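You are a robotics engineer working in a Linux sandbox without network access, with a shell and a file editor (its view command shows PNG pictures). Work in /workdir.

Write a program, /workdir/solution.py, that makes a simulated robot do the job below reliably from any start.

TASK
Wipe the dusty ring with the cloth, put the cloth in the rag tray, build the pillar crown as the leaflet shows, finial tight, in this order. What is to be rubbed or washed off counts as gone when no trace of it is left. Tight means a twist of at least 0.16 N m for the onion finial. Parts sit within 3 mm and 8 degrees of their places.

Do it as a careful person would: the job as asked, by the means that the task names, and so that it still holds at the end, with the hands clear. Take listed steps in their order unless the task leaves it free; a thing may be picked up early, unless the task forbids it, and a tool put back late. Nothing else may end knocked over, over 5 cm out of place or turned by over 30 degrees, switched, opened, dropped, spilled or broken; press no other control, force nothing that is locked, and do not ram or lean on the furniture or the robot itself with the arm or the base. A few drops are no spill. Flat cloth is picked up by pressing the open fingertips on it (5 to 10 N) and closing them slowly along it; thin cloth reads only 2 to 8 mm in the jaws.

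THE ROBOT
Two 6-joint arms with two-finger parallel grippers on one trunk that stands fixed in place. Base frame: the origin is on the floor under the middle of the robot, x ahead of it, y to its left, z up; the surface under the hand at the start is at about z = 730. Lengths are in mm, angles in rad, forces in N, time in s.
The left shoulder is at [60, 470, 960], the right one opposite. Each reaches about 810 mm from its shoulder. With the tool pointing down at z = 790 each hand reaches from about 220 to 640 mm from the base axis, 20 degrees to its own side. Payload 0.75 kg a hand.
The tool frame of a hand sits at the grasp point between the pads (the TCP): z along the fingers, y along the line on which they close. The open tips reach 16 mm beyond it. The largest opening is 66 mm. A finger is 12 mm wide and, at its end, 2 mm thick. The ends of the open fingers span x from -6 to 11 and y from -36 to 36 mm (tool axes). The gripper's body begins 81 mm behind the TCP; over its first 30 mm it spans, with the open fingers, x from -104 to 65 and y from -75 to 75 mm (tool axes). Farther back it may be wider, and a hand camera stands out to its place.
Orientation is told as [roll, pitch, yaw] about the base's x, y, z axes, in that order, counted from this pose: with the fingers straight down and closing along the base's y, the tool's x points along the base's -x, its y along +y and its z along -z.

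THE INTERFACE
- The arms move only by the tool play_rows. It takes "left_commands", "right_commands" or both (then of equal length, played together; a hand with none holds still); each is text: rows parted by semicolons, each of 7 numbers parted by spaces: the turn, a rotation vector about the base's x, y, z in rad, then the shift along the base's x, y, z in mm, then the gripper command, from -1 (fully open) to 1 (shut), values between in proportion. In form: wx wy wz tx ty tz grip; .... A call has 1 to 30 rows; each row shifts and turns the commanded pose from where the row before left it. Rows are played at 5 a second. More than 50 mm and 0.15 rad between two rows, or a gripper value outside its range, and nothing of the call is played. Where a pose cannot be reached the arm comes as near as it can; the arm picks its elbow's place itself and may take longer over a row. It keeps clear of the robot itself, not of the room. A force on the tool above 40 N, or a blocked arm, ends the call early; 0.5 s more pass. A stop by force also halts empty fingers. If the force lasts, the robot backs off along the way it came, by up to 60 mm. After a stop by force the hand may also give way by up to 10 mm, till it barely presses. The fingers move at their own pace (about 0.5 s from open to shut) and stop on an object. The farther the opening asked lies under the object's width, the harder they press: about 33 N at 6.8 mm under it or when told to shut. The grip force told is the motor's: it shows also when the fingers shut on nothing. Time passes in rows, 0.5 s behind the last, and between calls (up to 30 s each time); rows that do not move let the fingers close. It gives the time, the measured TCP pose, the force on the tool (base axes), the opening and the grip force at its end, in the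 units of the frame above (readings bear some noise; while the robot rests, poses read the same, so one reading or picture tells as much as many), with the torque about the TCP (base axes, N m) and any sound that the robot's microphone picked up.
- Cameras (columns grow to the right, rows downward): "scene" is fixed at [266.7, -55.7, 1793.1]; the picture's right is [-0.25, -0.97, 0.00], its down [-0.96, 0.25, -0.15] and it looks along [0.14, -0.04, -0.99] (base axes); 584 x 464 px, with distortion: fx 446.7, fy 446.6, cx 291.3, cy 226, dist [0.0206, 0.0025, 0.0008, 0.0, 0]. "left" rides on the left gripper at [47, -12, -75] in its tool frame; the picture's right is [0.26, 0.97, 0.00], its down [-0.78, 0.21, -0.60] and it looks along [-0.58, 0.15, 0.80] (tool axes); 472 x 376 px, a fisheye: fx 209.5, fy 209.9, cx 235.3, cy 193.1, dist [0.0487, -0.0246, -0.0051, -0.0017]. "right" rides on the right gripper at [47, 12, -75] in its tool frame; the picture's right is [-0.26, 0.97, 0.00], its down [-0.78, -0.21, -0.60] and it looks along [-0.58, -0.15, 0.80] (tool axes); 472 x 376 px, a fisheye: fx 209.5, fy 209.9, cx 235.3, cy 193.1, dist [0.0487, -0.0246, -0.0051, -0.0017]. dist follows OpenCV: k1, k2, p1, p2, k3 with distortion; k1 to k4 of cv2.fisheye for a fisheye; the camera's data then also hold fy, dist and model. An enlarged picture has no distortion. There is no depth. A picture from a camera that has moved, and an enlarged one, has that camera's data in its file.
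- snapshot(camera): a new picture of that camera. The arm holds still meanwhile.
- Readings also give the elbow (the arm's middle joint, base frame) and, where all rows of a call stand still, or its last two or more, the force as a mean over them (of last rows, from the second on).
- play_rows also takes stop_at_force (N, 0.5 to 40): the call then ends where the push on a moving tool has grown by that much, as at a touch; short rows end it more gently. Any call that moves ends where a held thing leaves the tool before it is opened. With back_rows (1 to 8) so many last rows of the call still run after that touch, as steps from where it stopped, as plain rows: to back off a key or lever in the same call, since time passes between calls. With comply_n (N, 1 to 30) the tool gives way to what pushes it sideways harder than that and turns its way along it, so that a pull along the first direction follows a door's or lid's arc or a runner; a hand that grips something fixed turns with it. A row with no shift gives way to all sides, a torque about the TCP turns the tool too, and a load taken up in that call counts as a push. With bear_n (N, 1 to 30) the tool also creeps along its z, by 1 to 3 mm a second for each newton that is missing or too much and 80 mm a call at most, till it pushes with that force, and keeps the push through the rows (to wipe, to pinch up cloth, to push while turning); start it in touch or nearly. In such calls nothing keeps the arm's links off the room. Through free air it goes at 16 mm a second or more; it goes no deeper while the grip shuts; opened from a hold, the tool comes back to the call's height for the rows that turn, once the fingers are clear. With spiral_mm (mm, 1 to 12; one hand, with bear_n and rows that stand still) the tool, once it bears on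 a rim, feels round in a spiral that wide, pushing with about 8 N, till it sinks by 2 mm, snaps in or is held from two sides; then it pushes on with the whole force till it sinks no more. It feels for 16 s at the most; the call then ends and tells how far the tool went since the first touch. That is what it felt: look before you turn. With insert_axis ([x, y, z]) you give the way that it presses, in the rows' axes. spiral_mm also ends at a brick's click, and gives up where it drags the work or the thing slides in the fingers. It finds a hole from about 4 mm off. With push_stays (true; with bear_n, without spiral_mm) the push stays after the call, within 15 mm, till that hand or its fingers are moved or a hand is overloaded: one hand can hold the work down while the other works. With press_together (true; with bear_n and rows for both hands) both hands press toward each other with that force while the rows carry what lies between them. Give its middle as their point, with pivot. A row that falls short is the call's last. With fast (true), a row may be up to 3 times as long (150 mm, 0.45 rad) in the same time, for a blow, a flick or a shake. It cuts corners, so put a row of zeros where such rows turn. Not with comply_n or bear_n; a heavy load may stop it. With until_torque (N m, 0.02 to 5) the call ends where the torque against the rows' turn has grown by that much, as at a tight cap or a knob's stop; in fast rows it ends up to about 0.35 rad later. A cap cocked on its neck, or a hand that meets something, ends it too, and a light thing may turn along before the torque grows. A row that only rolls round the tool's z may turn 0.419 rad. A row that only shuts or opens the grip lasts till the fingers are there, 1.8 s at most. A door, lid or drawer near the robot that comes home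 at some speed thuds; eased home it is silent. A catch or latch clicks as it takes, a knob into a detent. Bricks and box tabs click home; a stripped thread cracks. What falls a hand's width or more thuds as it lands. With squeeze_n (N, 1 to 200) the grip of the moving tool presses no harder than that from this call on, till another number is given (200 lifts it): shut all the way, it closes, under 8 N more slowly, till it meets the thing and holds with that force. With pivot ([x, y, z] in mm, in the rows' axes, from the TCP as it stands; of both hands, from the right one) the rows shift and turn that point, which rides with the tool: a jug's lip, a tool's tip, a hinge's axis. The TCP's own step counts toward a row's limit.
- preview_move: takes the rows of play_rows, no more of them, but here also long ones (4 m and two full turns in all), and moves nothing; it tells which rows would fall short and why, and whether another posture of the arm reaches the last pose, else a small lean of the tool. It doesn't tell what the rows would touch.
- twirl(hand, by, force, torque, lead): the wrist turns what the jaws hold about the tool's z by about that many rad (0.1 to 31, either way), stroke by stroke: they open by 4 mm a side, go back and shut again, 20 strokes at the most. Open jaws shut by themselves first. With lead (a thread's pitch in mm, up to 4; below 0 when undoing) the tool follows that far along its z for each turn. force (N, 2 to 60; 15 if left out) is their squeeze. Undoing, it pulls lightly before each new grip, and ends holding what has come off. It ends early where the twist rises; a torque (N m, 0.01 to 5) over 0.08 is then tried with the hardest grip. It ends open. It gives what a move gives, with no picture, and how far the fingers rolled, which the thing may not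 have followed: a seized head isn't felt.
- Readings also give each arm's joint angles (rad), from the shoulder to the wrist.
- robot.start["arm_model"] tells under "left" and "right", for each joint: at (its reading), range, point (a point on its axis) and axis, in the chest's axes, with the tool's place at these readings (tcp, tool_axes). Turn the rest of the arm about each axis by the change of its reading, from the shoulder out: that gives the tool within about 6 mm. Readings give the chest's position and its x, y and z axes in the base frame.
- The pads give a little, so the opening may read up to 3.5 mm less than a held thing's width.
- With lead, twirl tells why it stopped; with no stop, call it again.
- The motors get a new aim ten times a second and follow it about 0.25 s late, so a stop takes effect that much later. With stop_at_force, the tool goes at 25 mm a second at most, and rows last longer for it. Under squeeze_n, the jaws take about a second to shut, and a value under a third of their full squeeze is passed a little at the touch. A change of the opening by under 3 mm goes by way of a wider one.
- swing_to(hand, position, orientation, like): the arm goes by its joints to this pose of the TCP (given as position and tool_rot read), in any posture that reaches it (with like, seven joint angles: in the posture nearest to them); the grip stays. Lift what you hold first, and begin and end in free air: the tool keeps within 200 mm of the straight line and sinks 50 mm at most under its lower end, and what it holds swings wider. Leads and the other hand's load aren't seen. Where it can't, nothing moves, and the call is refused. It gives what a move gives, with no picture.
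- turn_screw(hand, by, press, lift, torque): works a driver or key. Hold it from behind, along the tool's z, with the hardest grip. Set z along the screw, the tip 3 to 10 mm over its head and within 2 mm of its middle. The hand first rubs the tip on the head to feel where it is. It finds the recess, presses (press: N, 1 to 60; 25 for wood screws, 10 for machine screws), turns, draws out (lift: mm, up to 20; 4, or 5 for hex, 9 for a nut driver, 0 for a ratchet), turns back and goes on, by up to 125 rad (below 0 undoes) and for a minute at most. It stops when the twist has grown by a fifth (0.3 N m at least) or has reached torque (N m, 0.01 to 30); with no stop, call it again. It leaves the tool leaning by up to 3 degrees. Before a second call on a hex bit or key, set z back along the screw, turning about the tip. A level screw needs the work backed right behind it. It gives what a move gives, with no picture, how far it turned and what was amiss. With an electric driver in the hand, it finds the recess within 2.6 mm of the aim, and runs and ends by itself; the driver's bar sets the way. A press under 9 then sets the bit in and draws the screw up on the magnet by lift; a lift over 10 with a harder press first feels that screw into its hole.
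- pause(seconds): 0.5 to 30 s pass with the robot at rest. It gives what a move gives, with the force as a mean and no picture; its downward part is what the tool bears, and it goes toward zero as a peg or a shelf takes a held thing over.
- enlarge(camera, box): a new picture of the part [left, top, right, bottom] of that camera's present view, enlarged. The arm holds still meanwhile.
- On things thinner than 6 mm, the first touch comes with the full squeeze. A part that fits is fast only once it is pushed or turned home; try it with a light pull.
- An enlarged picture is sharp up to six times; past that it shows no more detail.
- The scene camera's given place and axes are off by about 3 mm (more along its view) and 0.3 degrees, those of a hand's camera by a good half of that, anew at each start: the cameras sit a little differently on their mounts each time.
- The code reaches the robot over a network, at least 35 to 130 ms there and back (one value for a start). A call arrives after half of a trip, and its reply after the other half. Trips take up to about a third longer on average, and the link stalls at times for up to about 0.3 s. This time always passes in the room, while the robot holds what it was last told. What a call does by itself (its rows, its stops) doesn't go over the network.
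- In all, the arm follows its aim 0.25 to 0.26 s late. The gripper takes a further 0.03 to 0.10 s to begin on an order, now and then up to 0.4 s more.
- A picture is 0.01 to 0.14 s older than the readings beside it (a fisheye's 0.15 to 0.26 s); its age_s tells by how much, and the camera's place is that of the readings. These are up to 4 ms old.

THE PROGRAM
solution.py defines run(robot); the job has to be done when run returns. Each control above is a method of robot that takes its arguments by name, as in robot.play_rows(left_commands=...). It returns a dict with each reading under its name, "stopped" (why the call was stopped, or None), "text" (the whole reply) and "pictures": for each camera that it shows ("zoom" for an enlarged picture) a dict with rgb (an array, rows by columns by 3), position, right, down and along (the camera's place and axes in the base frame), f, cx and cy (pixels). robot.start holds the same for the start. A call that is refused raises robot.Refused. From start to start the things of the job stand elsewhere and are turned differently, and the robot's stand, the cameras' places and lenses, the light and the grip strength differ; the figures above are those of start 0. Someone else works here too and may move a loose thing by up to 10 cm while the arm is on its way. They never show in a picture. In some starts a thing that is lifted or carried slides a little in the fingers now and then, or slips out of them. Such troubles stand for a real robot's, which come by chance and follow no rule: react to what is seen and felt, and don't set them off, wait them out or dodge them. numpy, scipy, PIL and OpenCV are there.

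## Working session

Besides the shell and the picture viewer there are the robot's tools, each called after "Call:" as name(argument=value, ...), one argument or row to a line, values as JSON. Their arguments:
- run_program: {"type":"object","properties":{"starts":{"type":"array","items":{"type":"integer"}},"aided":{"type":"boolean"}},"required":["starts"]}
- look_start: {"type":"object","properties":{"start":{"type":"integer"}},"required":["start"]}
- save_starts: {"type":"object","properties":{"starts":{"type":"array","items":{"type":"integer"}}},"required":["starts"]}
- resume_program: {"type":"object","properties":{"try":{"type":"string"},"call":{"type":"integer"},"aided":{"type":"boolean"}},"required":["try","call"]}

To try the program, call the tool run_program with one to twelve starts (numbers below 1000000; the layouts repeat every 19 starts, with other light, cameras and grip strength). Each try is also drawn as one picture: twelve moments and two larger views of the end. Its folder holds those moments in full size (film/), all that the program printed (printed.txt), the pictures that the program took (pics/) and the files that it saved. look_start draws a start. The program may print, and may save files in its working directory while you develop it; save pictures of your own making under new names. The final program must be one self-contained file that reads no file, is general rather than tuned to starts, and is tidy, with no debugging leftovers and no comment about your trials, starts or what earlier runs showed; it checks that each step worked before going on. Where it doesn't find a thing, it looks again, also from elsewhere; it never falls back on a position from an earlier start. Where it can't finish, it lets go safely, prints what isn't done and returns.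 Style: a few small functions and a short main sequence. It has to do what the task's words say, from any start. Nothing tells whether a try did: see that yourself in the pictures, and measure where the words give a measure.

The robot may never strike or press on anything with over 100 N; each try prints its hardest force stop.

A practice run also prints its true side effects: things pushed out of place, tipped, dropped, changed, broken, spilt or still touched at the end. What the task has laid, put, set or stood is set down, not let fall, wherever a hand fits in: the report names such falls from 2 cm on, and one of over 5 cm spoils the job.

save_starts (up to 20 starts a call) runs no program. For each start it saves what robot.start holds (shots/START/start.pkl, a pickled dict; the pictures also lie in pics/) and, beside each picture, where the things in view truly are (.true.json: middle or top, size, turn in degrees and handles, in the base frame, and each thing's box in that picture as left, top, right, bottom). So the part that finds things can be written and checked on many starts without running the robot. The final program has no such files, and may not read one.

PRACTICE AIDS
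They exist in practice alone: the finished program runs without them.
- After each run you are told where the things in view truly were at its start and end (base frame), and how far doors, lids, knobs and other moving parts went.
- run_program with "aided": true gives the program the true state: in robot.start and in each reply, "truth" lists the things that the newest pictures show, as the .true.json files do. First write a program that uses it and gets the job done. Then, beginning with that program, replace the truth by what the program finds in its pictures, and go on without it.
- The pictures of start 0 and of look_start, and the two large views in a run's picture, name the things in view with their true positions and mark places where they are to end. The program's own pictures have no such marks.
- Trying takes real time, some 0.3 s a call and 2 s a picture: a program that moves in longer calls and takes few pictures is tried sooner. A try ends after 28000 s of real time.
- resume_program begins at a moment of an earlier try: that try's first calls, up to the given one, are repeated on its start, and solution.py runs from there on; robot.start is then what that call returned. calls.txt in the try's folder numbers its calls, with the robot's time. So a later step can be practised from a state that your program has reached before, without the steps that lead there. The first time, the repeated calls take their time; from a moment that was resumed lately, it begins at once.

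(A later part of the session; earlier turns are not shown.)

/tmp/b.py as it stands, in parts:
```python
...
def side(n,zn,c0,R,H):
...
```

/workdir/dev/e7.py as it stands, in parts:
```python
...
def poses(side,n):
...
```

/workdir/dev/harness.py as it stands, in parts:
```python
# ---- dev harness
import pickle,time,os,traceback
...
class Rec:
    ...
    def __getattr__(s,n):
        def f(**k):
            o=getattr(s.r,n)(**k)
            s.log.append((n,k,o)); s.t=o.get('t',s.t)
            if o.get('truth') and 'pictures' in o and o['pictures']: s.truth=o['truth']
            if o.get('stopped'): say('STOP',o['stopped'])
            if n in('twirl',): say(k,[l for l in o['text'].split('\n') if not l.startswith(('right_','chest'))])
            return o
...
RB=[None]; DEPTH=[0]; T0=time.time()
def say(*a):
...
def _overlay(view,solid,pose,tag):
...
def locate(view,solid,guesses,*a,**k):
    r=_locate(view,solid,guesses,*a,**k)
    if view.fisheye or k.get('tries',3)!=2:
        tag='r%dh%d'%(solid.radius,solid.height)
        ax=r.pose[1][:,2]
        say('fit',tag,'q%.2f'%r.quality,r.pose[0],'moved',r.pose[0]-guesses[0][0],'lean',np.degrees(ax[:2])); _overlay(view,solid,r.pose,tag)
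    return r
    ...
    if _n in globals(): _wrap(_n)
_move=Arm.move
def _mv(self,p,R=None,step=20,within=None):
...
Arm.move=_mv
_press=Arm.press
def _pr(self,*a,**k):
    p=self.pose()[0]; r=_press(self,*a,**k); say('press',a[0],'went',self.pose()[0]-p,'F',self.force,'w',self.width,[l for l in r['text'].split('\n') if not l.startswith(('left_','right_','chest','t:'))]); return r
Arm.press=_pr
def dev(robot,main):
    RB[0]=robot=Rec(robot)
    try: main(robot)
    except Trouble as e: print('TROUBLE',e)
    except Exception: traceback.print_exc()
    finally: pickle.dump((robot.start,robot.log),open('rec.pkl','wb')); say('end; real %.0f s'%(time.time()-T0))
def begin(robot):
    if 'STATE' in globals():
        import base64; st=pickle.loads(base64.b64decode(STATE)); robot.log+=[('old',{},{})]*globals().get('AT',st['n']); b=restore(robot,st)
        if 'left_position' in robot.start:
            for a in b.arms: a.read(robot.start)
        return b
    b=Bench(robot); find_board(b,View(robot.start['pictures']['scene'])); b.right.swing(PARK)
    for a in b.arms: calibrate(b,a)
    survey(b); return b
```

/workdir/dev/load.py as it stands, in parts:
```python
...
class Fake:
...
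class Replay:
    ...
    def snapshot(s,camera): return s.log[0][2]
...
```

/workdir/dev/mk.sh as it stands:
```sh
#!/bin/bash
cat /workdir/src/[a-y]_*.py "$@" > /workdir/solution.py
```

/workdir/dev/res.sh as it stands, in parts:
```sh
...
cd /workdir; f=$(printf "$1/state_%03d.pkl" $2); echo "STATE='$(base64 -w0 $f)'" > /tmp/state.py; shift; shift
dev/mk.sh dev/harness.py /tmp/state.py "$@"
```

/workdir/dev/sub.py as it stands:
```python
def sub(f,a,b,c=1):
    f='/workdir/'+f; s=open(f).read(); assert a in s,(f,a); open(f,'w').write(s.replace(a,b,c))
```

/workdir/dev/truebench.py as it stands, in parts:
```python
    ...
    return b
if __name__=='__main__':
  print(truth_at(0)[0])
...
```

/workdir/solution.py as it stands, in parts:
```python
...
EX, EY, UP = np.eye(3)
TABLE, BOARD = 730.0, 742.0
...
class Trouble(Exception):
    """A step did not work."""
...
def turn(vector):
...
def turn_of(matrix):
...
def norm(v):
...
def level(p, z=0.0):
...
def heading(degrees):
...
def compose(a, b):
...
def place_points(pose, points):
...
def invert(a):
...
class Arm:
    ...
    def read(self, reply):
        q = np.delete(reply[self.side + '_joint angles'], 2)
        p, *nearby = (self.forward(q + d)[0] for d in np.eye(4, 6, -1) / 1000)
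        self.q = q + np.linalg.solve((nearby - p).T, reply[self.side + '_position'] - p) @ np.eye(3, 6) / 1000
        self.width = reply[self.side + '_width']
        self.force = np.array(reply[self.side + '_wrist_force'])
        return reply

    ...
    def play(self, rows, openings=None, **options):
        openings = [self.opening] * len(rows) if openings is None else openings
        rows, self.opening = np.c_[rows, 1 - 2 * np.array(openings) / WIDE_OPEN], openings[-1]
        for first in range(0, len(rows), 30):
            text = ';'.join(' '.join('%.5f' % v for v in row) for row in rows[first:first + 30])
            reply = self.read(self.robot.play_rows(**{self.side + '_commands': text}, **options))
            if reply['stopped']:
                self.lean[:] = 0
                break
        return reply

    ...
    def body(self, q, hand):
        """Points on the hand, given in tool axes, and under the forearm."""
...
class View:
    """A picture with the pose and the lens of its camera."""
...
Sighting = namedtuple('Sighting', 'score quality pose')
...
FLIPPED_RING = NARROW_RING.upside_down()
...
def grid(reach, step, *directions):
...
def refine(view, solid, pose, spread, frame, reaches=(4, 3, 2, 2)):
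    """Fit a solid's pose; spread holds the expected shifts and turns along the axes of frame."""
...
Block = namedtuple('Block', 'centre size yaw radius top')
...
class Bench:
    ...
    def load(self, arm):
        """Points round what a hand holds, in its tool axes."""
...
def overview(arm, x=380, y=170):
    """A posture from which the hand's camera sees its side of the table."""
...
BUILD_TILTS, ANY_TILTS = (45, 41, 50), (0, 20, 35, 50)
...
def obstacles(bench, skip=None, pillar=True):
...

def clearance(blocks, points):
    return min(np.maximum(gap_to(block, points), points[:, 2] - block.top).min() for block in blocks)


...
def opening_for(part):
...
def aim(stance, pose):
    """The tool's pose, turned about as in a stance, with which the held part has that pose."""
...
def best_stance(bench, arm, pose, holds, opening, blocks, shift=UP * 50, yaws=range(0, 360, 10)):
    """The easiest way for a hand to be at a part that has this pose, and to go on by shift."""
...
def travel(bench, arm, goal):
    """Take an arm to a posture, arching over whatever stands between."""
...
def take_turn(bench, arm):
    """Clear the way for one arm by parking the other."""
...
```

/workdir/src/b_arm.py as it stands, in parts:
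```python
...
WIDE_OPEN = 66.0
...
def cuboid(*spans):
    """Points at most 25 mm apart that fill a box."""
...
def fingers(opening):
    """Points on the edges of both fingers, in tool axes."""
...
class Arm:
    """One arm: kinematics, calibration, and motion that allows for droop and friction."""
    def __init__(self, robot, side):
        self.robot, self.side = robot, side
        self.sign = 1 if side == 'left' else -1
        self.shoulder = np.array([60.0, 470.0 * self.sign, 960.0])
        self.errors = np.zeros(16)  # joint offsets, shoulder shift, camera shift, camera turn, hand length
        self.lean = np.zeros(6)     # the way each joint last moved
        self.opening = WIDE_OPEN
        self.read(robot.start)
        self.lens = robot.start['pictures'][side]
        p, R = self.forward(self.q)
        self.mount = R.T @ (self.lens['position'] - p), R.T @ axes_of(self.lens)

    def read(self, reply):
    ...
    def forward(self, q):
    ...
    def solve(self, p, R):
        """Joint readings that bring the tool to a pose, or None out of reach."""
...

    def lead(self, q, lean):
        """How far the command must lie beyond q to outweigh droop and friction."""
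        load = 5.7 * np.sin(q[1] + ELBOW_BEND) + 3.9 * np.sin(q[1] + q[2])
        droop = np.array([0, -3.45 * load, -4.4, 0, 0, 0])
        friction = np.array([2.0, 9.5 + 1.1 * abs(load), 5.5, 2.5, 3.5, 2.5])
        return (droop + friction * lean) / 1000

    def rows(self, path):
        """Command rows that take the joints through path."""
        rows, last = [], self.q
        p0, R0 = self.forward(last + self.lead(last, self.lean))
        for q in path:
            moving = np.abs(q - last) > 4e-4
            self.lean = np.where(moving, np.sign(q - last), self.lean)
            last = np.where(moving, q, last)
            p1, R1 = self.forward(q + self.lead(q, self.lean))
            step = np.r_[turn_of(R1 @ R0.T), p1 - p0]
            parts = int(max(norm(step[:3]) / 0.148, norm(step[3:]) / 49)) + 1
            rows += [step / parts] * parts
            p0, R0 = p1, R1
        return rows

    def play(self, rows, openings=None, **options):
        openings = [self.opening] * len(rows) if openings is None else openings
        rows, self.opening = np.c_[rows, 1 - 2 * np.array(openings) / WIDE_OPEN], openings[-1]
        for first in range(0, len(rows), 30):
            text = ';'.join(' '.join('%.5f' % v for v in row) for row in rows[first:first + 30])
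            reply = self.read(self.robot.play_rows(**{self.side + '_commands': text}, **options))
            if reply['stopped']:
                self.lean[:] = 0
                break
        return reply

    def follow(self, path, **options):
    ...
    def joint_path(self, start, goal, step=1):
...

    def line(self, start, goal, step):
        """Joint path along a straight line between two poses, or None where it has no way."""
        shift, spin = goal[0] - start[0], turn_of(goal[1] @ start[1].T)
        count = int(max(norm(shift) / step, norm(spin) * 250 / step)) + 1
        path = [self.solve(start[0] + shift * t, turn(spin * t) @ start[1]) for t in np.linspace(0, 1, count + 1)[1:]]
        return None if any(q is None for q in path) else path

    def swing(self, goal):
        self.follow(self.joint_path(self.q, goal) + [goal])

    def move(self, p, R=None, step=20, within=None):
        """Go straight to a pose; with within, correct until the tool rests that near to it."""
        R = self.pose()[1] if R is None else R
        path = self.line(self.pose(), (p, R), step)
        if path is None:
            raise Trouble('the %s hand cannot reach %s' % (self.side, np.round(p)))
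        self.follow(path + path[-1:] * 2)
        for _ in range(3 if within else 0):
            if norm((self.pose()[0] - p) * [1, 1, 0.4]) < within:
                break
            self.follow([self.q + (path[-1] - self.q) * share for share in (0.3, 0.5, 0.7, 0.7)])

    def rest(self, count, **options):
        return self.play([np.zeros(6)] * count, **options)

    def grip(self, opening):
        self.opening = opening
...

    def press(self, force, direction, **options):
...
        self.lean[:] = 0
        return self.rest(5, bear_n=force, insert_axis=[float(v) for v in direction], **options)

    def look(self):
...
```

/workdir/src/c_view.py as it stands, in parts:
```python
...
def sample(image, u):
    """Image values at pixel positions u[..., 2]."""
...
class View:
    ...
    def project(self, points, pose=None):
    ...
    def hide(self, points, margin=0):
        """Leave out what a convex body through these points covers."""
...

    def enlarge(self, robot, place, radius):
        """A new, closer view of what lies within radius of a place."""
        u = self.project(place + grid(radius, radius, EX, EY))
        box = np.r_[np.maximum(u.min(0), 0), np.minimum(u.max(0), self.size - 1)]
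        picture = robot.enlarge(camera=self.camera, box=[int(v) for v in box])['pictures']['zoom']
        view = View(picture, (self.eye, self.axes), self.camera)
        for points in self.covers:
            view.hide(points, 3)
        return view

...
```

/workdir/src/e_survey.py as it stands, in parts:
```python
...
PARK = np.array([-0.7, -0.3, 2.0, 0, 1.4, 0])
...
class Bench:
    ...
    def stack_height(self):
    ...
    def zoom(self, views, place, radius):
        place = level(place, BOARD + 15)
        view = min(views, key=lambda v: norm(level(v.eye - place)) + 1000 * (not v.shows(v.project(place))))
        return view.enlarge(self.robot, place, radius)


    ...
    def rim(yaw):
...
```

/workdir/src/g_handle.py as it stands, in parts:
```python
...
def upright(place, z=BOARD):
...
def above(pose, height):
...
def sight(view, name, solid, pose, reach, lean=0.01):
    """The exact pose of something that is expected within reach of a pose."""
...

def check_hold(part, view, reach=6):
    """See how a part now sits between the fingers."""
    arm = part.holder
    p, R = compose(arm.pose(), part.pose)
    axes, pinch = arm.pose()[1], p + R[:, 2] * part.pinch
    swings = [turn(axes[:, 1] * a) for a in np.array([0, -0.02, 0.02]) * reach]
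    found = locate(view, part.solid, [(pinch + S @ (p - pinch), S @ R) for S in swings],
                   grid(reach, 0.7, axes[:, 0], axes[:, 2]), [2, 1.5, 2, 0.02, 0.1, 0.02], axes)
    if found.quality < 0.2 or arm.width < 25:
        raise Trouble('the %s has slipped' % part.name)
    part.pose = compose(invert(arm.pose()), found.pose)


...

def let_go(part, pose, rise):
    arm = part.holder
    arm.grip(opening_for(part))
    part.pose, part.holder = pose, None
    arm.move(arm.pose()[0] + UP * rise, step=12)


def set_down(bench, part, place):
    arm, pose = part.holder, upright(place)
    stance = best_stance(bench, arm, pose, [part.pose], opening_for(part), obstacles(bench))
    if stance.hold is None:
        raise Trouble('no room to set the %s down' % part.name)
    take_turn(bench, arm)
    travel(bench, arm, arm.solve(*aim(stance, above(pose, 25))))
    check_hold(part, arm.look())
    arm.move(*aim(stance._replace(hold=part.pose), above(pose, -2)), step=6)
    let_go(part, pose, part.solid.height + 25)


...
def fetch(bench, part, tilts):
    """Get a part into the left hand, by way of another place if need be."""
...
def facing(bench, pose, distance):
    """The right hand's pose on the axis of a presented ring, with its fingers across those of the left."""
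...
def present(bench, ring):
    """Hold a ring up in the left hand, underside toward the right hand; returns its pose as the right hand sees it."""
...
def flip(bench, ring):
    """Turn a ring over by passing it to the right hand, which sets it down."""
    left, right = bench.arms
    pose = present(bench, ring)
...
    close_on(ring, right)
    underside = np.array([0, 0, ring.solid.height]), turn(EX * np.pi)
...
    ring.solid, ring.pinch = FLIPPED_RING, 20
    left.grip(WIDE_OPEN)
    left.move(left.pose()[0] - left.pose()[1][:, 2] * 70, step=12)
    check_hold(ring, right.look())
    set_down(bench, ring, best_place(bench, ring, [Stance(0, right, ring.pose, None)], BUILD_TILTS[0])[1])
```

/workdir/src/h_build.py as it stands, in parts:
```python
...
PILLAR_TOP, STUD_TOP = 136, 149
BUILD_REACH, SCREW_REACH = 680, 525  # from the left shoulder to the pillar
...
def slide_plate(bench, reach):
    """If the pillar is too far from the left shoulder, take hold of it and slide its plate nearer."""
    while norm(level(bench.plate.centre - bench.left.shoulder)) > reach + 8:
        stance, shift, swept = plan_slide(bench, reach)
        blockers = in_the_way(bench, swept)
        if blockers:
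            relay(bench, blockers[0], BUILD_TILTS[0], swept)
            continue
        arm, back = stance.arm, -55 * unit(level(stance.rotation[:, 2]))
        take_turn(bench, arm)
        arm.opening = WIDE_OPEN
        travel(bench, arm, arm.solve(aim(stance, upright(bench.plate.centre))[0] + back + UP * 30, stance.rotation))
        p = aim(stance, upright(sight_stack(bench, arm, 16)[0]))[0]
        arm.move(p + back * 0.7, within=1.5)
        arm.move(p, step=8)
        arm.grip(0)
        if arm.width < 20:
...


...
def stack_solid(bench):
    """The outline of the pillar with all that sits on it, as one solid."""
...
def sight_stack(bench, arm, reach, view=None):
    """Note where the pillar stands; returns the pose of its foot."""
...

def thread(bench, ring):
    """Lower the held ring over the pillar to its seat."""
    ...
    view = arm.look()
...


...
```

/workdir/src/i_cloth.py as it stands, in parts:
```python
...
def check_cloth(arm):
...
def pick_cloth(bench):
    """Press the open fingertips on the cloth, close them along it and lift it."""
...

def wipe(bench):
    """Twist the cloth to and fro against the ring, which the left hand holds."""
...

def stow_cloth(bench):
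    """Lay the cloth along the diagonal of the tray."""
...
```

View /tmp/a.png

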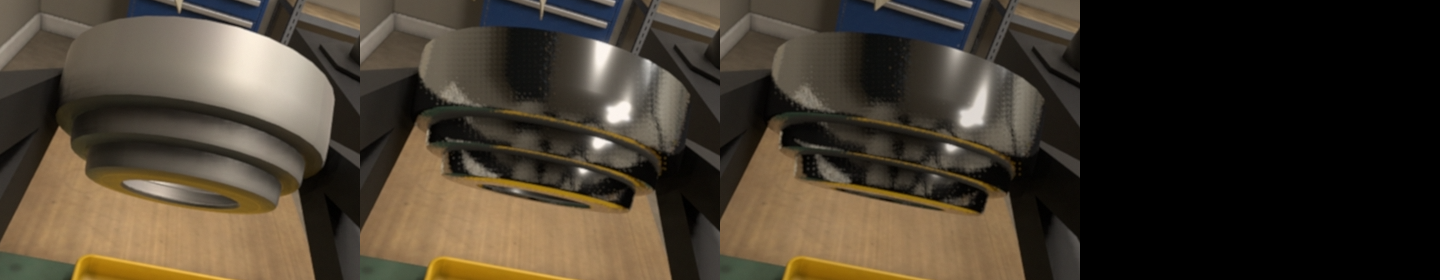

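```bash
cd /workdir
python3 - <<'E'
exec(open('dev/sub.py').read())
# arm
sub('src/b_arm.py',"""        self.lean = np.zeros(6)     # the way each joint last moved
        self.opening = WIDE_OPEN
        self.read(robot.start)
""","""        self.lean = np.zeros(6)     # the way each joint last moved
        self.opening = WIDE_OPEN
        self.read(robot.start)
        self.ahead = self.lead(self.q)  # how far the command lies beyond the joints
""")
sub('src/b_arm.py',"def lead(self, q, lean):","def lead(self, q):")
sub('src/b_arm.py',"friction * lean)","friction * self.lean)")
sub('src/b_arm.py',"self.forward(last + self.lead(last, self.lean))","self.forward(last + self.ahead)")
sub('src/b_arm.py',"""            last = np.where(moving, q, last)
            p1, R1 = self.forward(q + self.lead(q, self.lean))
""","""            last, self.ahead = np.where(moving, q, last), self.lead(q)
            p1, R1 = self.forward(q + self.ahead)
""")
sub('src/b_arm.py',"""                self.lean[:] = 0
                break""","""                self.lean, self.ahead = np.zeros((2, 6))
                break""")
s=open('src/b_arm.py').read()
i=s.index('    def line('); j=s.index('    def rest(')
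s=s[:i]+'''    def line(self, start, goal, step):
        """Joint path along a straight line between two poses."""
        shift, spin = goal[0] - start[0], turn_of(goal[1] @ start[1].T)
        count = int(max(norm(shift) / step, norm(spin) * 250 / step)) + 1
        path = [self.solve(start[0] + shift * t, turn(spin * t) @ start[1]) for t in np.linspace(0, 1, count + 1)[1:]]
        if any(q is None for q in path):
            raise Trouble('the %s hand cannot reach %s' % (self.side, np.round(goal[0])))
        return path

    def swing(self, goal):
        self.follow(self.joint_path(self.q, goal) + [goal])

    def move(self, p, R=None, step=20):
        path = self.line(self.pose(), (p, self.pose()[1] if R is None else R), step)
        self.follow(path + path[-1:] * 2)

    def settle(self, p, R, within):
        """Come down on a pose from above, always with the same friction, until the tool rests that near to it."""
        for _ in range(3):
            over = p + UP * 10, R
            path = self.line(self.pose(), over, 12) + self.line(over, (p, R), 3.5)
            self.follow(path + path[-1:] * 2)
            if norm(level(self.pose()[0] - p)) < within:
                break

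'''+s[j:]
s=s.replace('''    def press(self, force, direction, **options):
        """Creep on until the tool bears with that force."""
        self.lean[:] = 0
        return self.rest(5, bear_n=force, insert_axis=[float(v) for v in direction], **options)
''','''    def press(self, force, **options):
        """Creep down until the tool bears with that force."""
        return self.rest(9, bear_n=force, insert_axis=[0, 0, -1], **options)
''')
open('src/b_arm.py','w').write(s)
# view
sub('src/c_view.py','''    def enlarge(self, robot, place, radius):
        """A new, closer view of what lies within radius of a place."""
        u = self.project(place + grid(radius, radius, EX, EY))
        box = np.r_[np.maximum(u.min(0), 0), np.minimum(u.max(0), self.size - 1)]
''','''    def enlarge(self, robot, points):
        """A new, closer view that takes in these points."""
        u = self.project(points)
        box = np.r_[np.clip(u.min(0) - 4, 0, self.size - 30), np.clip(u.max(0) + 4, 29, self.size - 1)]
''')
sub('src/c_view.py',"""        for points in self.covers:
            view.hide(points, 3)""","""        for cover in self.covers:
            view.hide(cover, 3)""")
sub('src/e_survey.py',"view.enlarge(self.robot, place, radius)","view.enlarge(self.robot, place + grid(radius - 5, radius - 5, EX, EY))")
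# handle
s=open('src/g_handle.py').read()
i=s.index('def check_hold'); j=s.index('def let_go')
s=s[:i]+'''def sharpen(robot, view, solid, pose, spread, frame=np.eye(3), focus=None):
    """Refine a pose in an enlarged picture."""
    view = view.enlarge(robot, place_points(pose, solid.hull if focus is None else focus))
    return refine(view, solid, pose, spread, frame, (10, 7, 5, 3, 3)).pose


def check_hold(part, view, reach=6):
    """See how a part now sits between the fingers."""
    arm = part.holder
    if arm.width < 1.4 * part.solid.radius:
        raise Trouble('the %s has slipped out of the fingers' % part.name)
    p, R = compose(arm.pose(), part.pose)
    axes, pinch = arm.pose()[1], p + R[:, 2] * part.pinch
    swings = [turn(axes[:, 1] * a) for a in np.arange(-reach, reach + 1, 3) / 35]
    shifts = (grid(reach, 0.8, axes[:, 0], axes[:, 2]) + grid(1, 1, axes[:, 1])[:, None]).reshape(-1, 3)
    found = locate(view, part.solid, [(pinch + S @ (p - pinch), S @ R) for S in swings], shifts, [2, 1, 2, 0.01, 0.1, 0.01], axes)
    if found.quality < 0.12:
        raise Trouble('the %s has shifted in the fingers' % part.name)
    part.pose = compose(invert(arm.pose()), sharpen(arm.robot, view, part.solid, found.pose, [1, 1, 1, 0.01, 0.05, 0.01], axes))


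def close_on(part, arm, pose):
    """Shut the fingers on a part at a pose, which centres it between them."""
    p, R = compose(invert(arm.pose()), pose)
    arm.grip(0)
    if not 1.4 * part.solid.radius < arm.width < 2 * part.solid.radius + 3:
        raise Trouble('the fingers did not close on the %s' % part.name)
    part.pose, part.holder = (p - EY * (p + R[:, 2] * part.pinch), R), arm


def pick(bench, part, stance):
    """Look at a part from above, go down round it, close the fingers and lift it."""
    arm, rise = stance.arm, part.solid.height + 22
    take_turn(bench, arm)
    arm.opening = opening_for(part)
    travel(bench, arm, arm.solve(*aim(stance, above(part.pose, rise))))
    view, lean = arm.look(), 0.01 if part.pose[1][2, 2] > 0.99 else 0.06
    pose = sharpen(bench.robot, view, part.solid, sight(view, part.name, part.solid, part.pose, 16, lean), [2, 2, 2, lean, lean, lean])
    arm.settle(*aim(stance, above(pose, rise - 12)), 1.5)
    arm.move(*aim(stance, pose), step=8)
    close_on(part, arm, pose)
    arm.move(arm.pose()[0] + UP * 30, step=10)
    check_hold(part, arm.look())


'''+s[j:]
s=s.replace("""    arm.move(*aim(stance._replace(hold=part.pose), above(pose, -2)), step=6)
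""","""    arm.move(*aim(stance._replace(hold=part.pose), above(pose, 5)), step=6)
    arm.press(3)
""")
s=s.replace("""    right.move(*facing(bench, pose, 25), within=1.5)
    right.move(*facing(bench, pose, 2), step=8)
    close_on(ring, right)
    underside = np.array([0, 0, ring.solid.height]), turn(EX * np.pi)
    ring.pose, ring.holder = compose(invert(right.pose()), compose(pose, underside)), right
    ring.solid, ring.pinch = FLIPPED_RING, 20
""","""    right.move(*facing(bench, pose, 25), step=8)
    right.move(*facing(bench, pose, 2), step=6)
    close_on(ring, right, pose)
    ring.pose = compose(ring.pose, (UP * ring.solid.height, turn(EX * np.pi)))
    ring.solid, ring.pinch = FLIPPED_RING, 20
""")
open('src/g_handle.py','w').write(s)
s=open('src/h_build.py').read()
s=s.replace("arm.move(p + back * 0.7, within=1.5)","arm.move(p + back * 0.7, step=10)")
i=s.index('def thread(')
s=s[:i]+'''def line_up(bench, part, seat, aside):
    """Hold a part over the pillar, or aside from it, and look at both; returns the stance and the pillar's foot."""
    arm, hover = part.holder, STUD_TOP + 16
    stance = best_stance(bench, arm, upright(bench.plate.centre, BOARD + seat), [part.pose], opening_for(part),
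                         obstacles(bench, pillar=False), UP * (hover - seat))
    if stance.hold is None:
        raise Trouble('the pillar is out of reach')
    take_turn(bench, arm)
    p, R = aim(stance, upright(bench.plate.centre, BOARD + hover))
    travel(bench, arm, arm.solve(p - R[:, 0] * aside, R))
    view = arm.look()
    check_hold(part, view)
    view.hide(place_points(compose(arm.pose(), part.pose), part.solid.hull))
    foot = sharpen(bench.robot, view, stack_solid(bench), sight_stack(bench, arm, 14, view), [2, 2, 2, 0.003, 0.003, 0.003],
                   focus=cuboid((-25, 25), (-25, 25), (PILLAR_TOP - 25, STUD_TOP)))
    return stance._replace(hold=part.pose), foot


def feel_down(part, foot, depth):
    """Lower a held part till it is under that height over the foot, feeling round for the way if it meets a rim."""
    for options in ({}, {'spiral_mm': 4}, {'spiral_mm': 6}):
        part.holder.press(5, **options)
        height = compose(part.holder.pose(), part.pose)[0][2] - foot[0][2]
        if height < depth:
            return height
    raise Trouble('the %s does not go down' % part.name)


def thread(bench, ring):
    """Lower the held ring over the pillar to its seat."""
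    arm, seat, entry = ring.holder, bench.stack_height(), PILLAR_TOP - ring.solid.bore
    stance, foot = line_up(bench, ring, seat, 0)
    arm.settle(*aim(stance, above(foot, entry + 5)), 0.8)
    height = feel_down(ring, foot, entry - 9)
    if height > seat + 12:
        arm.move(arm.pose()[0] - UP * (height - seat - 8), step=8)
    feel_down(ring, foot, seat + 5)
    let_go(ring, upright(foot[0], BOARD + seat), ring.solid.height + 20)
    ring.fitted = True


def screw(bench):
    """Set the held finial on the stud and screw it tight."""
    finial, arm = bench.finial, bench.left
    stance, foot = line_up(bench, finial, PILLAR_TOP, 48)
    arm.settle(*aim(stance, above(foot, STUD_TOP + 6)), 0.8)
    arm.press(5)
    bench.robot.snapshot(camera='left')
    arm.press(5, spiral_mm=4)
    for _ in range(3):
        reply = arm.read(bench.robot.twirl(hand=arm.side, by=25, torque=0.22, lead=1.5))
        bench.robot.snapshot(camera='left')
        if reply['stopped']:
            break
    finial.fitted = True
    let_go(finial, upright(foot[0], BOARD + PILLAR_TOP), 60)


'''
open('src/h_build.py','w').write(s)
s=open('src/i_cloth.py').read()
i=s.index('def wipe('); j=s.index('def stow_cloth')
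s=s[:i]+'''def sheen(ring):
    """How strongly the held ring's side mirrors its surroundings; dust blurs that."""
    arm = ring.holder
    view = arm.look()
    check_hold(ring, view, 12)
    pose = compose(arm.pose(), ring.pose)
    view = view.enlarge(arm.robot, place_points(pose, ring.solid.hull))
    eye = place_points(invert(pose), view.eye)
    arcs = [[heading(np.degrees(np.arctan2(eye[1], eye[0])) + a) * r + UP * z for a in range(-54, 55, 3)]
            for r, z in ((30, 4), (30, 8), (25.8, 15), (21.3, 21))]
    shades = np.log(sample(view.smooth, view.project(place_points(pose, np.array(arcs)))).mean(-1) + 10)
    return np.abs(np.diff(shades, 2)).mean()


def wipe(bench):
    """Rub the cloth round and round the ring, which the left hand holds, until it is past changing."""
    ring, left, right = bench.rings[0], *bench.arms
    pose = present(bench, ring)
    offset = pose[0] - compose(left.pose(), ring.pose)[0]
    if not bench.cloth_holder:
        right.move(*facing(bench, pose, 110))
        pick_cloth(bench)
    travel(bench, right, right.solve(*facing(bench, pose, 110)))
    shines = [sheen(ring)]
    for batch in range(3):
        p, R = compose(left.pose(), ring.pose)
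        right.move(*facing(bench, (p + offset, R), 3))
        circles = [30 * min(1, k / 3, (30 - k) / 2) * R @ heading(36 * k) for k in range(31)]
        right.play(np.c_[np.zeros((30, 3)), np.diff(circles, axis=0)])
        right.move(*facing(bench, pose, 110), step=25)
        check_cloth(right)
        left.rest(1)
        shines.append(sheen(ring))
    say('shines', np.round(np.array(shines) * 100))
    bench.wiped = True


'''+s[j:]
open('src/i_cloth.py','w').write(s)
# harness
s=open('dev/harness.py').read()
i=s.index('_move=Arm.move'); j=s.index('_press=Arm.press')
s=s[:i]+'''def _wm(name):
    g=getattr(Arm,name)
    def f(self,p,*a,**k):
        n=len(RB[0].log); g(self,p,*a,**k); say(name,self.side[0],p,'err',self.pose()[0]-p,'calls',len(RB[0].log)-n,'F',self.force,'w',self.width)
    setattr(Arm,name,f)
_wm('move'); _wm('settle')
def _true(solid,pose):
    c=pose[0]+pose[1][:,2]*(74.5 if solid.height==149 else solid.height/2)
    T=[t for t in RB[0].truth if 'centre' in t and (solid.height==149)==('plate' in t['name']) and abs(t['size'][2]-solid.height)<3]
    if not T: return ''
    t=min(T,key=lambda t:norm(c-t['centre'])); return 'vs true %s tilt %s'%(c-t['centre'],t.get('tilt'))
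_sharpen=sharpen
def sharpen(robot,view,solid,pose,spread,frame=np.eye(3),focus=None):
    view=view.enlarge(robot,place_points(pose,solid.hull if focus is None else focus))
    r=refine(view,solid,pose,spread,frame,(10,7,5,3,3)); tag='Zr%dh%d'%(solid.radius,solid.height)
    say(' zoom q%.2f'%r.quality,r.pose[0],'moved',r.pose[0]-pose[0],'lean',np.degrees(r.pose[1][:2,2]),_true(solid,r.pose)); _overlay(view,solid,r.pose,tag)
    return r.pose
'''+s[j:]
s=s.replace("'lean',np.degrees(ax[:2]))","'lean',np.degrees(ax[:2]),_true(solid,r.pose))")
s=s.replace("say('press',a[0],'went'","say('press',a[0],k,'went'").replace("('left_','right_','chest','t:')","('left','right','chest','t:','stopped')")
s=s.replace("if o.get('truth') and 'pictures' in o and o['pictures']: s.truth=o['truth']","if o.get('truth') and n=='snapshot': s.truth=o['truth']")
open('dev/harness.py','w').write(s)
E
cat > dev/z6.py <<'E'
def main(robot):
    b=begin(robot); x=b.plate.centre
    slide_plate(b,BUILD_REACH)
    if abs(x[1]-80)<20 and x[0]<520: wipe(b); stow_cloth(b)
    for part in b.rings:
        if part is b.rings[4]: flip(b,part)
        fetch(b,part,BUILD_TILTS); thread(b,part)
    slide_plate(b,SCREW_REACH)
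    fetch(b,b.finial,[0]); screw(b)
    travel(b,b.left,PARK)
def run(robot): dev(robot,main)
E
dev/mk.sh dev/harness.py dev/z6.py; python3 -c "exec(open('solution.py').read())"
```

```text
(no output)
```

Call:
run_program(
  starts=[14,4,3],
  aided=true,
)

```text
start 14: the program ran to its end; ended at 109 s after 44 calls; force stops 0; side effects: none; picture: runs/031_start14/film.png
truly, at the start (base frame, mm): cloth middle [502.0, -261.0, 741.0]; dusty ring middle [470.0, 262.0, 754.0], turned 160.0 degrees; rag tray top [333.0, -30.0, 746.0], turned -90.0 degrees; pillar plate middle [473.0, 144.0, 816.0], turned 83.0 degrees; brass band middle [333.0, 110.0, 750.0], turned -20.0 degrees; ribbed globe middle [447.0, 425.0, 764.0], turned 32.0 degrees; brass band middle [342.0, 305.0, 750.0], turned -70.0 degrees; bright ring middle [549.0, 397.0, 754.0], turned 154.0 degrees; onion finial middle [592.0, 229.0, 775.0], turned -90.0 degrees; rag tray middle [333.0, -30.0, 754.0], turned -90.0 degrees; green job board middle [413.0, 160.0, 736.0], turned -90.0 degrees
truly, at the end (base frame, mm): cloth middle [502.0, -261.0, 741.0]; dusty ring middle [470.0, 262.0, 754.0], turned 160.0 degrees; rag tray top [333.0, -30.0, 746.0], turned -90.0 degrees; pillar plate middle [473.0, 144.0, 816.0], turned 83.0 degrees; brass band middle [333.0, 110.0, 750.0], turned -20.0 degrees; ribbed globe middle [447.0, 425.0, 764.0], turned 32.0 degrees; brass band middle [342.0, 305.0, 750.0], turned -70.0 degrees; onion finial middle [592.0, 229.0, 775.0], turned -90.0 degrees; green job board middle [413.0, 160.0, 736.0], turned -90.0 degrees; leaflet middle [779.0, 143.0, 863.0], turned -90.0 degrees; rag tray middle [333.0, -30.0, 754.0], turned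 -90.0 degrees
Traceback (most recent call last):
  File "solution.py", line 1369, in dev
    try: main(robot)
         ~~~~^^^^^^^
  File "solution.py", line 1388, in main
    fetch(b,part,BUILD_TILTS); thread(b,part)
    ~~~~~^^^^^^^^^^^^^^^^^^^^
  File "solution.py", line 1026, in fetch
    pick(bench, part, stance)
    ~~~~^^^^^^^^^^^^^^^^^^^^^
  File "solution.py", line 1340, in f
    try: return g(*a,**k)
                ~^^^^^^^^
  File "solution.py", line 960, in pick
    pose = sharpen(bench.robot, view, part.solid, sight(view, part.name, part.solid, part.pose, 16, lean), [2, 2, 2, lean, lean, lean])
                                                  ~~~~~^^^^^^^^^^^^^^^^^^^^^^^^^^^^^^^^^^^^^^^^^^^^^^^^^^
  File "solution.py", line 917, in sight
    found = locate(view, solid, guesses, grid(reach, 0.7, EX, EY), [2, 2, 2, lean, lean, lean])
  File "solution.py", line 1311, in locate
    say('fit',tag,'q%.2f'%r.quality,r.pose[0],'moved',r.pose[0]-guesses[0][0],'lean',np.degrees(ax[:2]),_true(solid,r.pose)); _overlay(view,solid,r.pose,tag)
                                                                                                        ~~~~~^^^^^^^^^^^^^^
  File "solution.py", line 1354, in _true
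    T=[t for t in RB[0].truth if 'centre' in t and (solid.height==149)==('plate' in t['name']) and abs(t['size'][2]-solid.height)<3]
                                                                                                       ~^^^^^^^^
KeyError: 'size'

start 4: the program ran to its end; ended at 102 s after 43 calls; force stops 0; side effects: none; picture: runs/031_start4/film.png
truly, at the start (base frame, mm): cloth middle [502.0, -311.0, 741.0]; dusty ring middle [431.0, 264.0, 754.0], turned -17.0 degrees; rag tray top [333.0, -80.0, 746.0], turned -90.0 degrees; pillar plate middle [503.0, 80.0, 816.0], turned -90.0 degrees; brass band middle [400.0, 136.0, 750.0], turned 57.0 degrees; ribbed globe middle [327.0, 145.0, 764.0], turned -154.0 degrees; brass band middle [561.0, 302.0, 750.0], turned 165.0 degrees; bright ring middle [347.0, 318.0, 754.0], turned -165.0 degrees; onion finial middle [563.0, -113.0, 775.0], turned -12.0 degrees; rag tray middle [333.0, -80.0, 754.0], turned -90.0 degrees; green job board middle [413.0, 110.0, 736.0], turned -90.0 degrees
truly, at the end (base frame, mm): cloth middle [502.0, -311.0, 741.0]; dusty ring middle [431.0, 264.0, 754.0], turned -17.0 degrees; rag tray top [333.0, -80.0, 746.0], turned -90.0 degrees; pillar plate middle [503.0, 80.0, 816.0], turned -90.0 degrees; brass band middle [400.0, 136.0, 750.0], turned 57.0 degrees; ribbed globe middle [327.0, 145.0, 764.0], turned -154.0 degrees; brass band middle [561.0, 302.0, 750.0], turned 165.0 degrees; bright ring middle [347.0, 318.0, 754.0], turned -165.0 degrees; onion finial middle [563.0, -113.0, 775.0], turned -12.0 degrees; green job board middle [413.0, 110.0, 736.0], turned -90.0 degrees; leaflet middle [766.0, 132.0, 863.0], turned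 -92.0 degrees; rag tray middle [333.0, -80.0, 754.0], turned -90.0 degrees
Traceback (most recent call last):
  File "solution.py", line 1369, in dev
    try: main(robot)
         ~~~~^^^^^^^
  File "solution.py", line 1385, in main
    if abs(x[1]-80)<20 and x[0]<520: wipe(b); stow_cloth(b)
                                     ~~~~^^^
  File "solution.py", line 1340, in f
    try: return g(*a,**k)
                ~^^^^^^^^
  File "solution.py", line 1245, in wipe
    pose = present(bench, ring)
  File "solution.py", line 1340, in f
    try: return g(*a,**k)
                ~^^^^^^^^
  File "solution.py", line 1039, in present
    fetch(bench, ring, BUILD_TILTS)
    ~~~~~^^^^^^^^^^^^^^^^^^^^^^^^^^
  File "solution.py", line 1026, in fetch
    pick(bench, part, stance)
    ~~~~^^^^^^^^^^^^^^^^^^^^^
  File "solution.py", line 1340, in f
    try: return g(*a,**k)
                ~^^^^^^^^
  File "solution.py", line 960, in pick
    pose = sharpen(bench.robot, view, part.solid, sight(view, part.name, part.solid, part.pose, 16, lean), [2, 2, 2, lean, lean, lean])
                                                  ~~~~~^^^^^^^^^^^^^^^^^^^^^^^^^^^^^^^^^^^^^^^^^^^^^^^^^^
  File "solution.py", line 917, in sight
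    found = locate(view, solid, guesses, grid(reach, 0.7, EX, EY), [2, 2, 2, lean, lean, lean])
  File "solution.py", line 1311, in locate
    say('fit',tag,'q%.2f'%r.quality,r.pose[0],'moved',r.pose[0]-guesses[0][0],'lean',np.degrees(ax[:2]),_true(solid,r.pose)); _overlay(view,solid,r.pose,tag)
                                                                                                        ~~~~~^^^^^^^^^^^^^^
  File "solution.py", line 1354, in _true
    T=[t for t in RB[0].truth if 'centre' in t and (solid.height==149)==('plate' in t['name']) and abs(t['size'][2]-solid.height)<3]
                                                                                                       ~^^^^^^^^
KeyError: 'size'

start 3: the program ran to its end; ended at 135 s after 55 calls; force stops 0; side effects: none; picture: runs/031_start3/film.png
truly, at the start (base frame, mm): cloth middle [552.0, -411.0, 741.0]; dusty ring middle [417.0, -51.0, 754.0], turned -76.0 degrees; rag tray top [383.0, -180.0, 746.0], turned -90.0 degrees; pillar plate middle [598.0, -131.0, 816.0], turned 94.0 degrees; brass band middle [313.0, 121.0, 750.0], turned 9.0 degrees; ribbed globe middle [578.0, 172.0, 764.0], turned -170.0 degrees; brass band middle [446.0, 130.0, 750.0], turned 90.0 degrees; bright ring middle [625.0, 90.0, 754.0], turned 78.0 degrees; onion finial middle [532.0, -245.0, 775.0], turned -16.0 degrees; rag tray middle [383.0, -180.0, 754.0], turned -90.0 degrees
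truly, at the end (base frame, mm): cloth middle [552.0, -411.0, 741.0]; dusty ring middle [417.0, -51.0, 754.0], turned -76.0 degrees; rag tray top [383.0, -180.0, 746.0], turned -90.0 degrees; pillar plate middle [535.0, -22.0, 816.0], turned 93.0 degrees; brass band middle [313.0, 121.0, 750.0], turned 9.0 degrees; ribbed globe middle [578.0, 172.0, 764.0], turned -170.0 degrees; bright ring middle [625.0, 90.0, 754.0], turned 78.0 degrees; onion finial middle [532.0, -245.0, 775.0], turned -16.0 degrees; green job board middle [463.0, 10.0, 736.0], turned -90.0 degrees; rag tray middle [383.0, -180.0, 754.0], turned -90.0 degrees; leaflet middle [823.0, -9.0, 863.0], turned -81.0 degrees
Traceback (most recent call last):
  File "solution.py", line 1369, in dev
    try: main(robot)
         ~~~~^^^^^^^
  File "solution.py", line 1388, in main
    fetch(b,part,BUILD_TILTS); thread(b,part)
    ~~~~~^^^^^^^^^^^^^^^^^^^^
  File "solution.py", line 1026, in fetch
    pick(bench, part, stance)
    ~~~~^^^^^^^^^^^^^^^^^^^^^
  File "solution.py", line 1340, in f
    try: return g(*a,**k)
                ~^^^^^^^^
  File "solution.py", line 960, in pick
    pose = sharpen(bench.robot, view, part.solid, sight(view, part.name, part.solid, part.pose, 16, lean), [2, 2, 2, lean, lean, lean])
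                                                  ~~~~~^^^^^^^^^^^^^^^^^^^^^^^^^^^^^^^^^^^^^^^^^^^^^^^^^^
  File "solution.py", line 917, in sight
    found = locate(view, solid, guesses, grid(reach, 0.7, EX, EY), [2, 2, 2, lean, lean, lean])
  File "solution.py", line 1311, in locate
    say('fit',tag,'q%.2f'%r.quality,r.pose[0],'moved',r.pose[0]-guesses[0][0],'lean',np.degrees(ax[:2]),_true(solid,r.pose)); _overlay(view,solid,r.pose,tag)
                                                                                                        ~~~~~^^^^^^^^^^^^^^
  File "solution.py", line 1354, in _true
    T=[t for t in RB[0].truth if 'centre' in t and (solid.height==149)==('plate' in t['name']) and abs(t['size'][2]-solid.height)<3]
                                                                                                       ~^^^^^^^^
KeyError: 'size'
```

```bash
cd /workdir && python3 - <<'E'
exec(open('dev/sub.py').read())
sub('dev/harness.py',"if 'centre' in t and (solid","if 'centre' in t and 'size' in t and (solid")
sub('dev/harness.py',"except Exception: traceback.print_exc()","except Exception as e: say(traceback.format_exc()); print('CRASH',repr(e))")
E
cat > dev/mock.py <<'E'
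# offline mock: python3 dev/mock.py layouts...   (runs solution.py's run() with ideal motion and stubbed vision)
import sys,os,pickle,json,time,shutil
sys.argv,ARGS=sys.argv[:1],sys.argv[1:]
exec(open('/workdir/dev/truebench.py').read().split("if __name__")[0])
_tb=true_bench
TB={int(s):_tb(int(s)) for s in ARGS}
src=open('/workdir/solution.py').read().replace('# ---- dev harness','exec(STUBS)\n# ---- dev harness')
STUBS='''
def locate(view,solid,guesses,*a,**k): return Sighting(50,.5,guesses[len(guesses)//2] if len(guesses)>4 and a[-1] is not None and len(a)>2 else guesses[0])
def refine(view,solid,pose,*a,**k): return Sighting(50,.5,pose)
def calibrate(b,a): a.swing(PARK)
def find_board(b,v): M.b=b; b.board=Block(*M.T.board)
def survey(b):
    for a in b.arms: a.opening=0; a.swing(overview(a))
    if b.plate is None:
        b.tray,b.plate,b.cloth=[Block(*x) for x in (M.T.tray,M.T.plate,M.T.cloth)]
        for p,t in zip(b.parts,M.T.parts): p.pose=t.pose
_V=View.__init__; _C={}
def _vi(self,picture,pose=None,camera='scene'):
    if not _C: _V(self,picture,pose,camera); _C.update(vars(self))
    vars(self).update(_C); self.covers=[]; self.camera=camera; self.clear=self.clear.copy()
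    if pose: self.eye,self.axes=pose
View.__init__=_vi
'''
class Mock:
    Refused=RuntimeError
    def __init__(s,n):
        s.start=Fake(n).start; s.T=TB[n]; s.t=0; s.b=None; s.A={a.side:a for a in s.T.arms}; s.w={'left':66.,'right':66.}
        s.cmd={k:a.forward(a.q+a.ahead) for k,a in s.A.items()}; s.q={k:a.q for k,a in s.A.items()}; s.low=[]; s.holding={}
    def reply(s):
        o={'t':s.t,'stopped':None,'text':'','pictures':{}}
        for k,a in s.A.items(): o.update({k+'_joint angles':np.insert(s.q[k],2,0),k+'_position':a.forward(s.q[k])[0],k+'_width':s.w[k],k+'_wrist_force':[0,0,0]})
        return o
    def snapshot(s,camera): return {'pictures':{camera:s.start['pictures'][camera]}}
    def enlarge(s,camera,box): assert box[2]>box[0] and box[3]>box[1]; return {'pictures':{'zoom':s.start['pictures']['scene']}}
    def twirl(s,hand,**k): s.t+=20; s.w[hand]=50; return dict(s.reply(),text='the twist rose',stopped='twist')
    def pause(s,seconds): s.t+=seconds; return s.reply()
    def play_rows(s,**k):
        side='left' if 'left_commands' in k else 'right'; a=s.A[side]; arm=getattr(s.b,side); b=s.b
        rows=np.array([r.split() for r in k[side+'_commands'].split(';')],float); assert 1<=len(rows)<=30; s.t+=len(rows)*.2+.6
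        for r in rows:
            assert norm(r[3:6])<=50 and (norm(r[:3])<=.15) and -1<=r[6]<=1,r
            s.cmd[side]=s.cmd[side][0]+r[3:6],turn(r[:3])@s.cmd[side][1]
            q=a.solve(*s.cmd[side]); assert q is not None,('unreachable',s.cmd[side][0])
            if q[4]<.25 or abs(q[3])>3 or abs(q[5])>3: print('   wrist limit',side,q,len(G['RB'][0].log))
            if b.plate:
                pts=arm.body(q-arm.ahead,np.vstack(G['fingers'](s.w[side])+G['PALM']+b.load(arm)))
                room=G['clearance']([x for x in G['obstacles'](b,pillar=False)[:4]],pts)
                other=b.arms[side=='left']; op=other.body(other.q,np.vstack(G['PALM'])); gap=norm(pts[::3,None]-op[::2]).min()
                if room<0 or gap<35: s.low.append((len(G['RB'][0].log),round(room),round(gap)))
        held=[p for p in b.parts if p.holder is arm]
        if k.get('bear_n') and held:
            foot=compose(a.forward(q-arm.ahead),held[0].pose)[0]
            floor=BOARD+(b.stack_height() if norm(level(foot-b.plate.centre))<9 else 0)
            s.cmd[side]=s.cmd[side][0]-UP*min(foot[2]-floor,80 if k.get('spiral_mm') else 3.2*len(rows)),s.cmd[side][1]; q=a.solve(*s.cmd[side])
        s.q[side]=q-arm.ahead; w=(1-r[6])*33; p=a.forward(s.q[side])[0]
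        if w>=s.w[side] or w>30: s.holding[side]=0
        if w<5 and not s.holding.get(side):
            near=[(norm(p-(compose(x.holder.pose(),x.pose) if x.holder else x.pose)[0]-UP*x.pinch*.5),2*x.solid.radius-.8) for x in b.parts if x.pose]
            if b.plate: near+=[(norm(p-level(b.plate.centre,820))+5,24.5)]
            if b.cloth: near+=[(norm(p-level(b.cloth.centre,760)),2.5)]
            d,ww=min(near+[(45,0)]); s.holding[side]=ww
        s.w[side]=max(w,s.holding.get(side,0))
        return s.reply()
for n in TB:
    d='/tmp/mock%d'%n; shutil.rmtree(d,ignore_errors=True); os.makedirs(d); os.chdir('/workdir'); M=Mock(n); os.chdir(d)
    G={'STUBS':STUBS,'M':M}; t0=time.time(); exec(compile(src,'/workdir/solution.py','exec'),G); G['_overlay']=lambda *a:0
    G['run'](M); L=open('log.txt').read()
    print(n,'t %.0f calls %d cpu %.0f'%(M.t,len(G['RB'][0].log),time.time()-t0),'relays',L.count('relay'),'low',{k:min((r,g) for kk,r,g in M.low if kk==k) for k,_,_ in M.low})
    if 'Traceback' in L: print(L[L.index('Traceback'):][-900:])
E
dev/mk.sh dev/harness.py dev/z6.py; python3 dev/mock.py 4 14 3
```

```text
CRASH TypeError("can't multiply sequence by non-int of type 'numpy.bool'")
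4 t 152 calls 80 cpu 17 relays 0 low {30: (95, 28), 31: (65, 26), 32: (95, 33), 37: (95, 28), 38: (65, 26), 39: (95, 33), 44: (95, 28), 45: (65, 26), 46: (95, 33)}
lide_plate(b,SCREW_REACH)
    
  File "/workdir/solution.py", line 1341, in f
    except Trouble as e: say('TROUBLE',e); raise
                ^^^^^^^^^
  File "/workdir/solution.py", line 1180, in thread
    stance, foot = line_up(bench, ring, seat, 0)
                   ~~~~~~~^^^^^^^^^^^^^^^^^^^^^^
  File "/workdir/solution.py", line 1162, in line_up
    foot = sharpen(bench.robot, view, stack_solid(bench), sight_stack(bench, arm, 14, view), [2, 2, 2, 0.003, 0.003, 0.003],
                                      ~~~~~~~~~~~^^^^^^^
  File "/workdir/solution.py", line 1139, in stack_solid
    return Solid(section + [(12.3, z), (12.3, 134), (10.8, 135.8)] * (z < 134) + [(3.5, 136), (3.5, STUD_TOP), (0, STUD_TOP)], 0.8)
                           ~~~~~~~~~~~~~~~~~~~~~~~~~~~~~~~~~~~~~~~~^~~~~~~~~~~
TypeError: can't multiply sequence by non-int of type 'numpy.bool'

  80   152 end; real 17 s

CRASH TypeError("can't multiply sequence by non-int of type 'numpy.bool'")
14 t 71 calls 39 cpu 7 relays 0 low {}
slide_plate(b,SCREW_REACH)
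    
  File "/workdir/solution.py", line 1341, in f
    except Trouble as e: say('TROUBLE',e); raise
                ^^^^^^^^^
  File "/workdir/solution.py", line 1180, in thread
    stance, foot = line_up(bench, ring, seat, 0)
                   ~~~~~~~^^^^^^^^^^^^^^^^^^^^^^
  File "/workdir/solution.py", line 1162, in line_up
    foot = sharpen(bench.robot, view, stack_solid(bench), sight_stack(bench, arm, 14, view), [2, 2, 2, 0.003, 0.003, 0.003],
                                      ~~~~~~~~~~~^^^^^^^
  File "/workdir/solution.py", line 1139, in stack_solid
    return Solid(section + [(12.3, z), (12.3, 134), (10.8, 135.8)] * (z < 134) + [(3.5, 136), (3.5, STUD_TOP), (0, STUD_TOP)], 0.8)
                           ~~~~~~~~~~~~~~~~~~~~~~~~~~~~~~~~~~~~~~~~^~~~~~~~~~~
TypeError: can't multiply sequence by non-int of type 'numpy.bool'

  39    71 end; real 7 s

CRASH TypeError("can't multiply sequence by non-int of type 'numpy.bool'")
3 t 88 calls 49 cpu 9 relays 0 low {}
slide_plate(b,SCREW_REACH)
    
  File "/workdir/solution.py", line 1341, in f
    except Trouble as e: say('TROUBLE',e); raise
                ^^^^^^^^^
  File "/workdir/solution.py", line 1180, in thread
    stance, foot = line_up(bench, ring, seat, 0)
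                   ~~~~~~~^^^^^^^^^^^^^^^^^^^^^^
  File "/workdir/solution.py", line 1162, in line_up
    foot = sharpen(bench.robot, view, stack_solid(bench), sight_stack(bench, arm, 14, view), [2, 2, 2, 0.003, 0.003, 0.003],
                                      ~~~~~~~~~~~^^^^^^^
  File "/workdir/solution.py", line 1139, in stack_solid
    return Solid(section + [(12.3, z), (12.3, 134), (10.8, 135.8)] * (z < 134) + [(3.5, 136), (3.5, STUD_TOP), (0, STUD_TOP)], 0.8)
                           ~~~~~~~~~~~~~~~~~~~~~~~~~~~~~~~~~~~~~~~~^~~~~~~~~~~
TypeError: can't multiply sequence by non-int of type 'numpy.bool'

  49    88 end; real 9 s
```

```bash
cd /workdir && python3 - <<'E'
exec(open('dev/sub.py').read())
sub('src/h_build.py',"* (z < 134)","* int(z < 134)")
sub('dev/mock.py',"gap<35","gap<24")
sub('dev/mock.py',"[-900:]","[-500:]")
E
dev/mk.sh dev/harness.py dev/z6.py; python3 dev/mock.py 4 14 3
```

```text
4 t 414 calls 225 cpu 61 relays 1 low {31: (72, 9), 38: (72, 9), 45: (72, 9)}
TROUBLE no way to bring the bright ring to the left hand
14 t 169 calls 106 cpu 26 relays 0 low {}
3 t 340 calls 193 cpu 48 relays 1 low {151: (-5, 492)}
```

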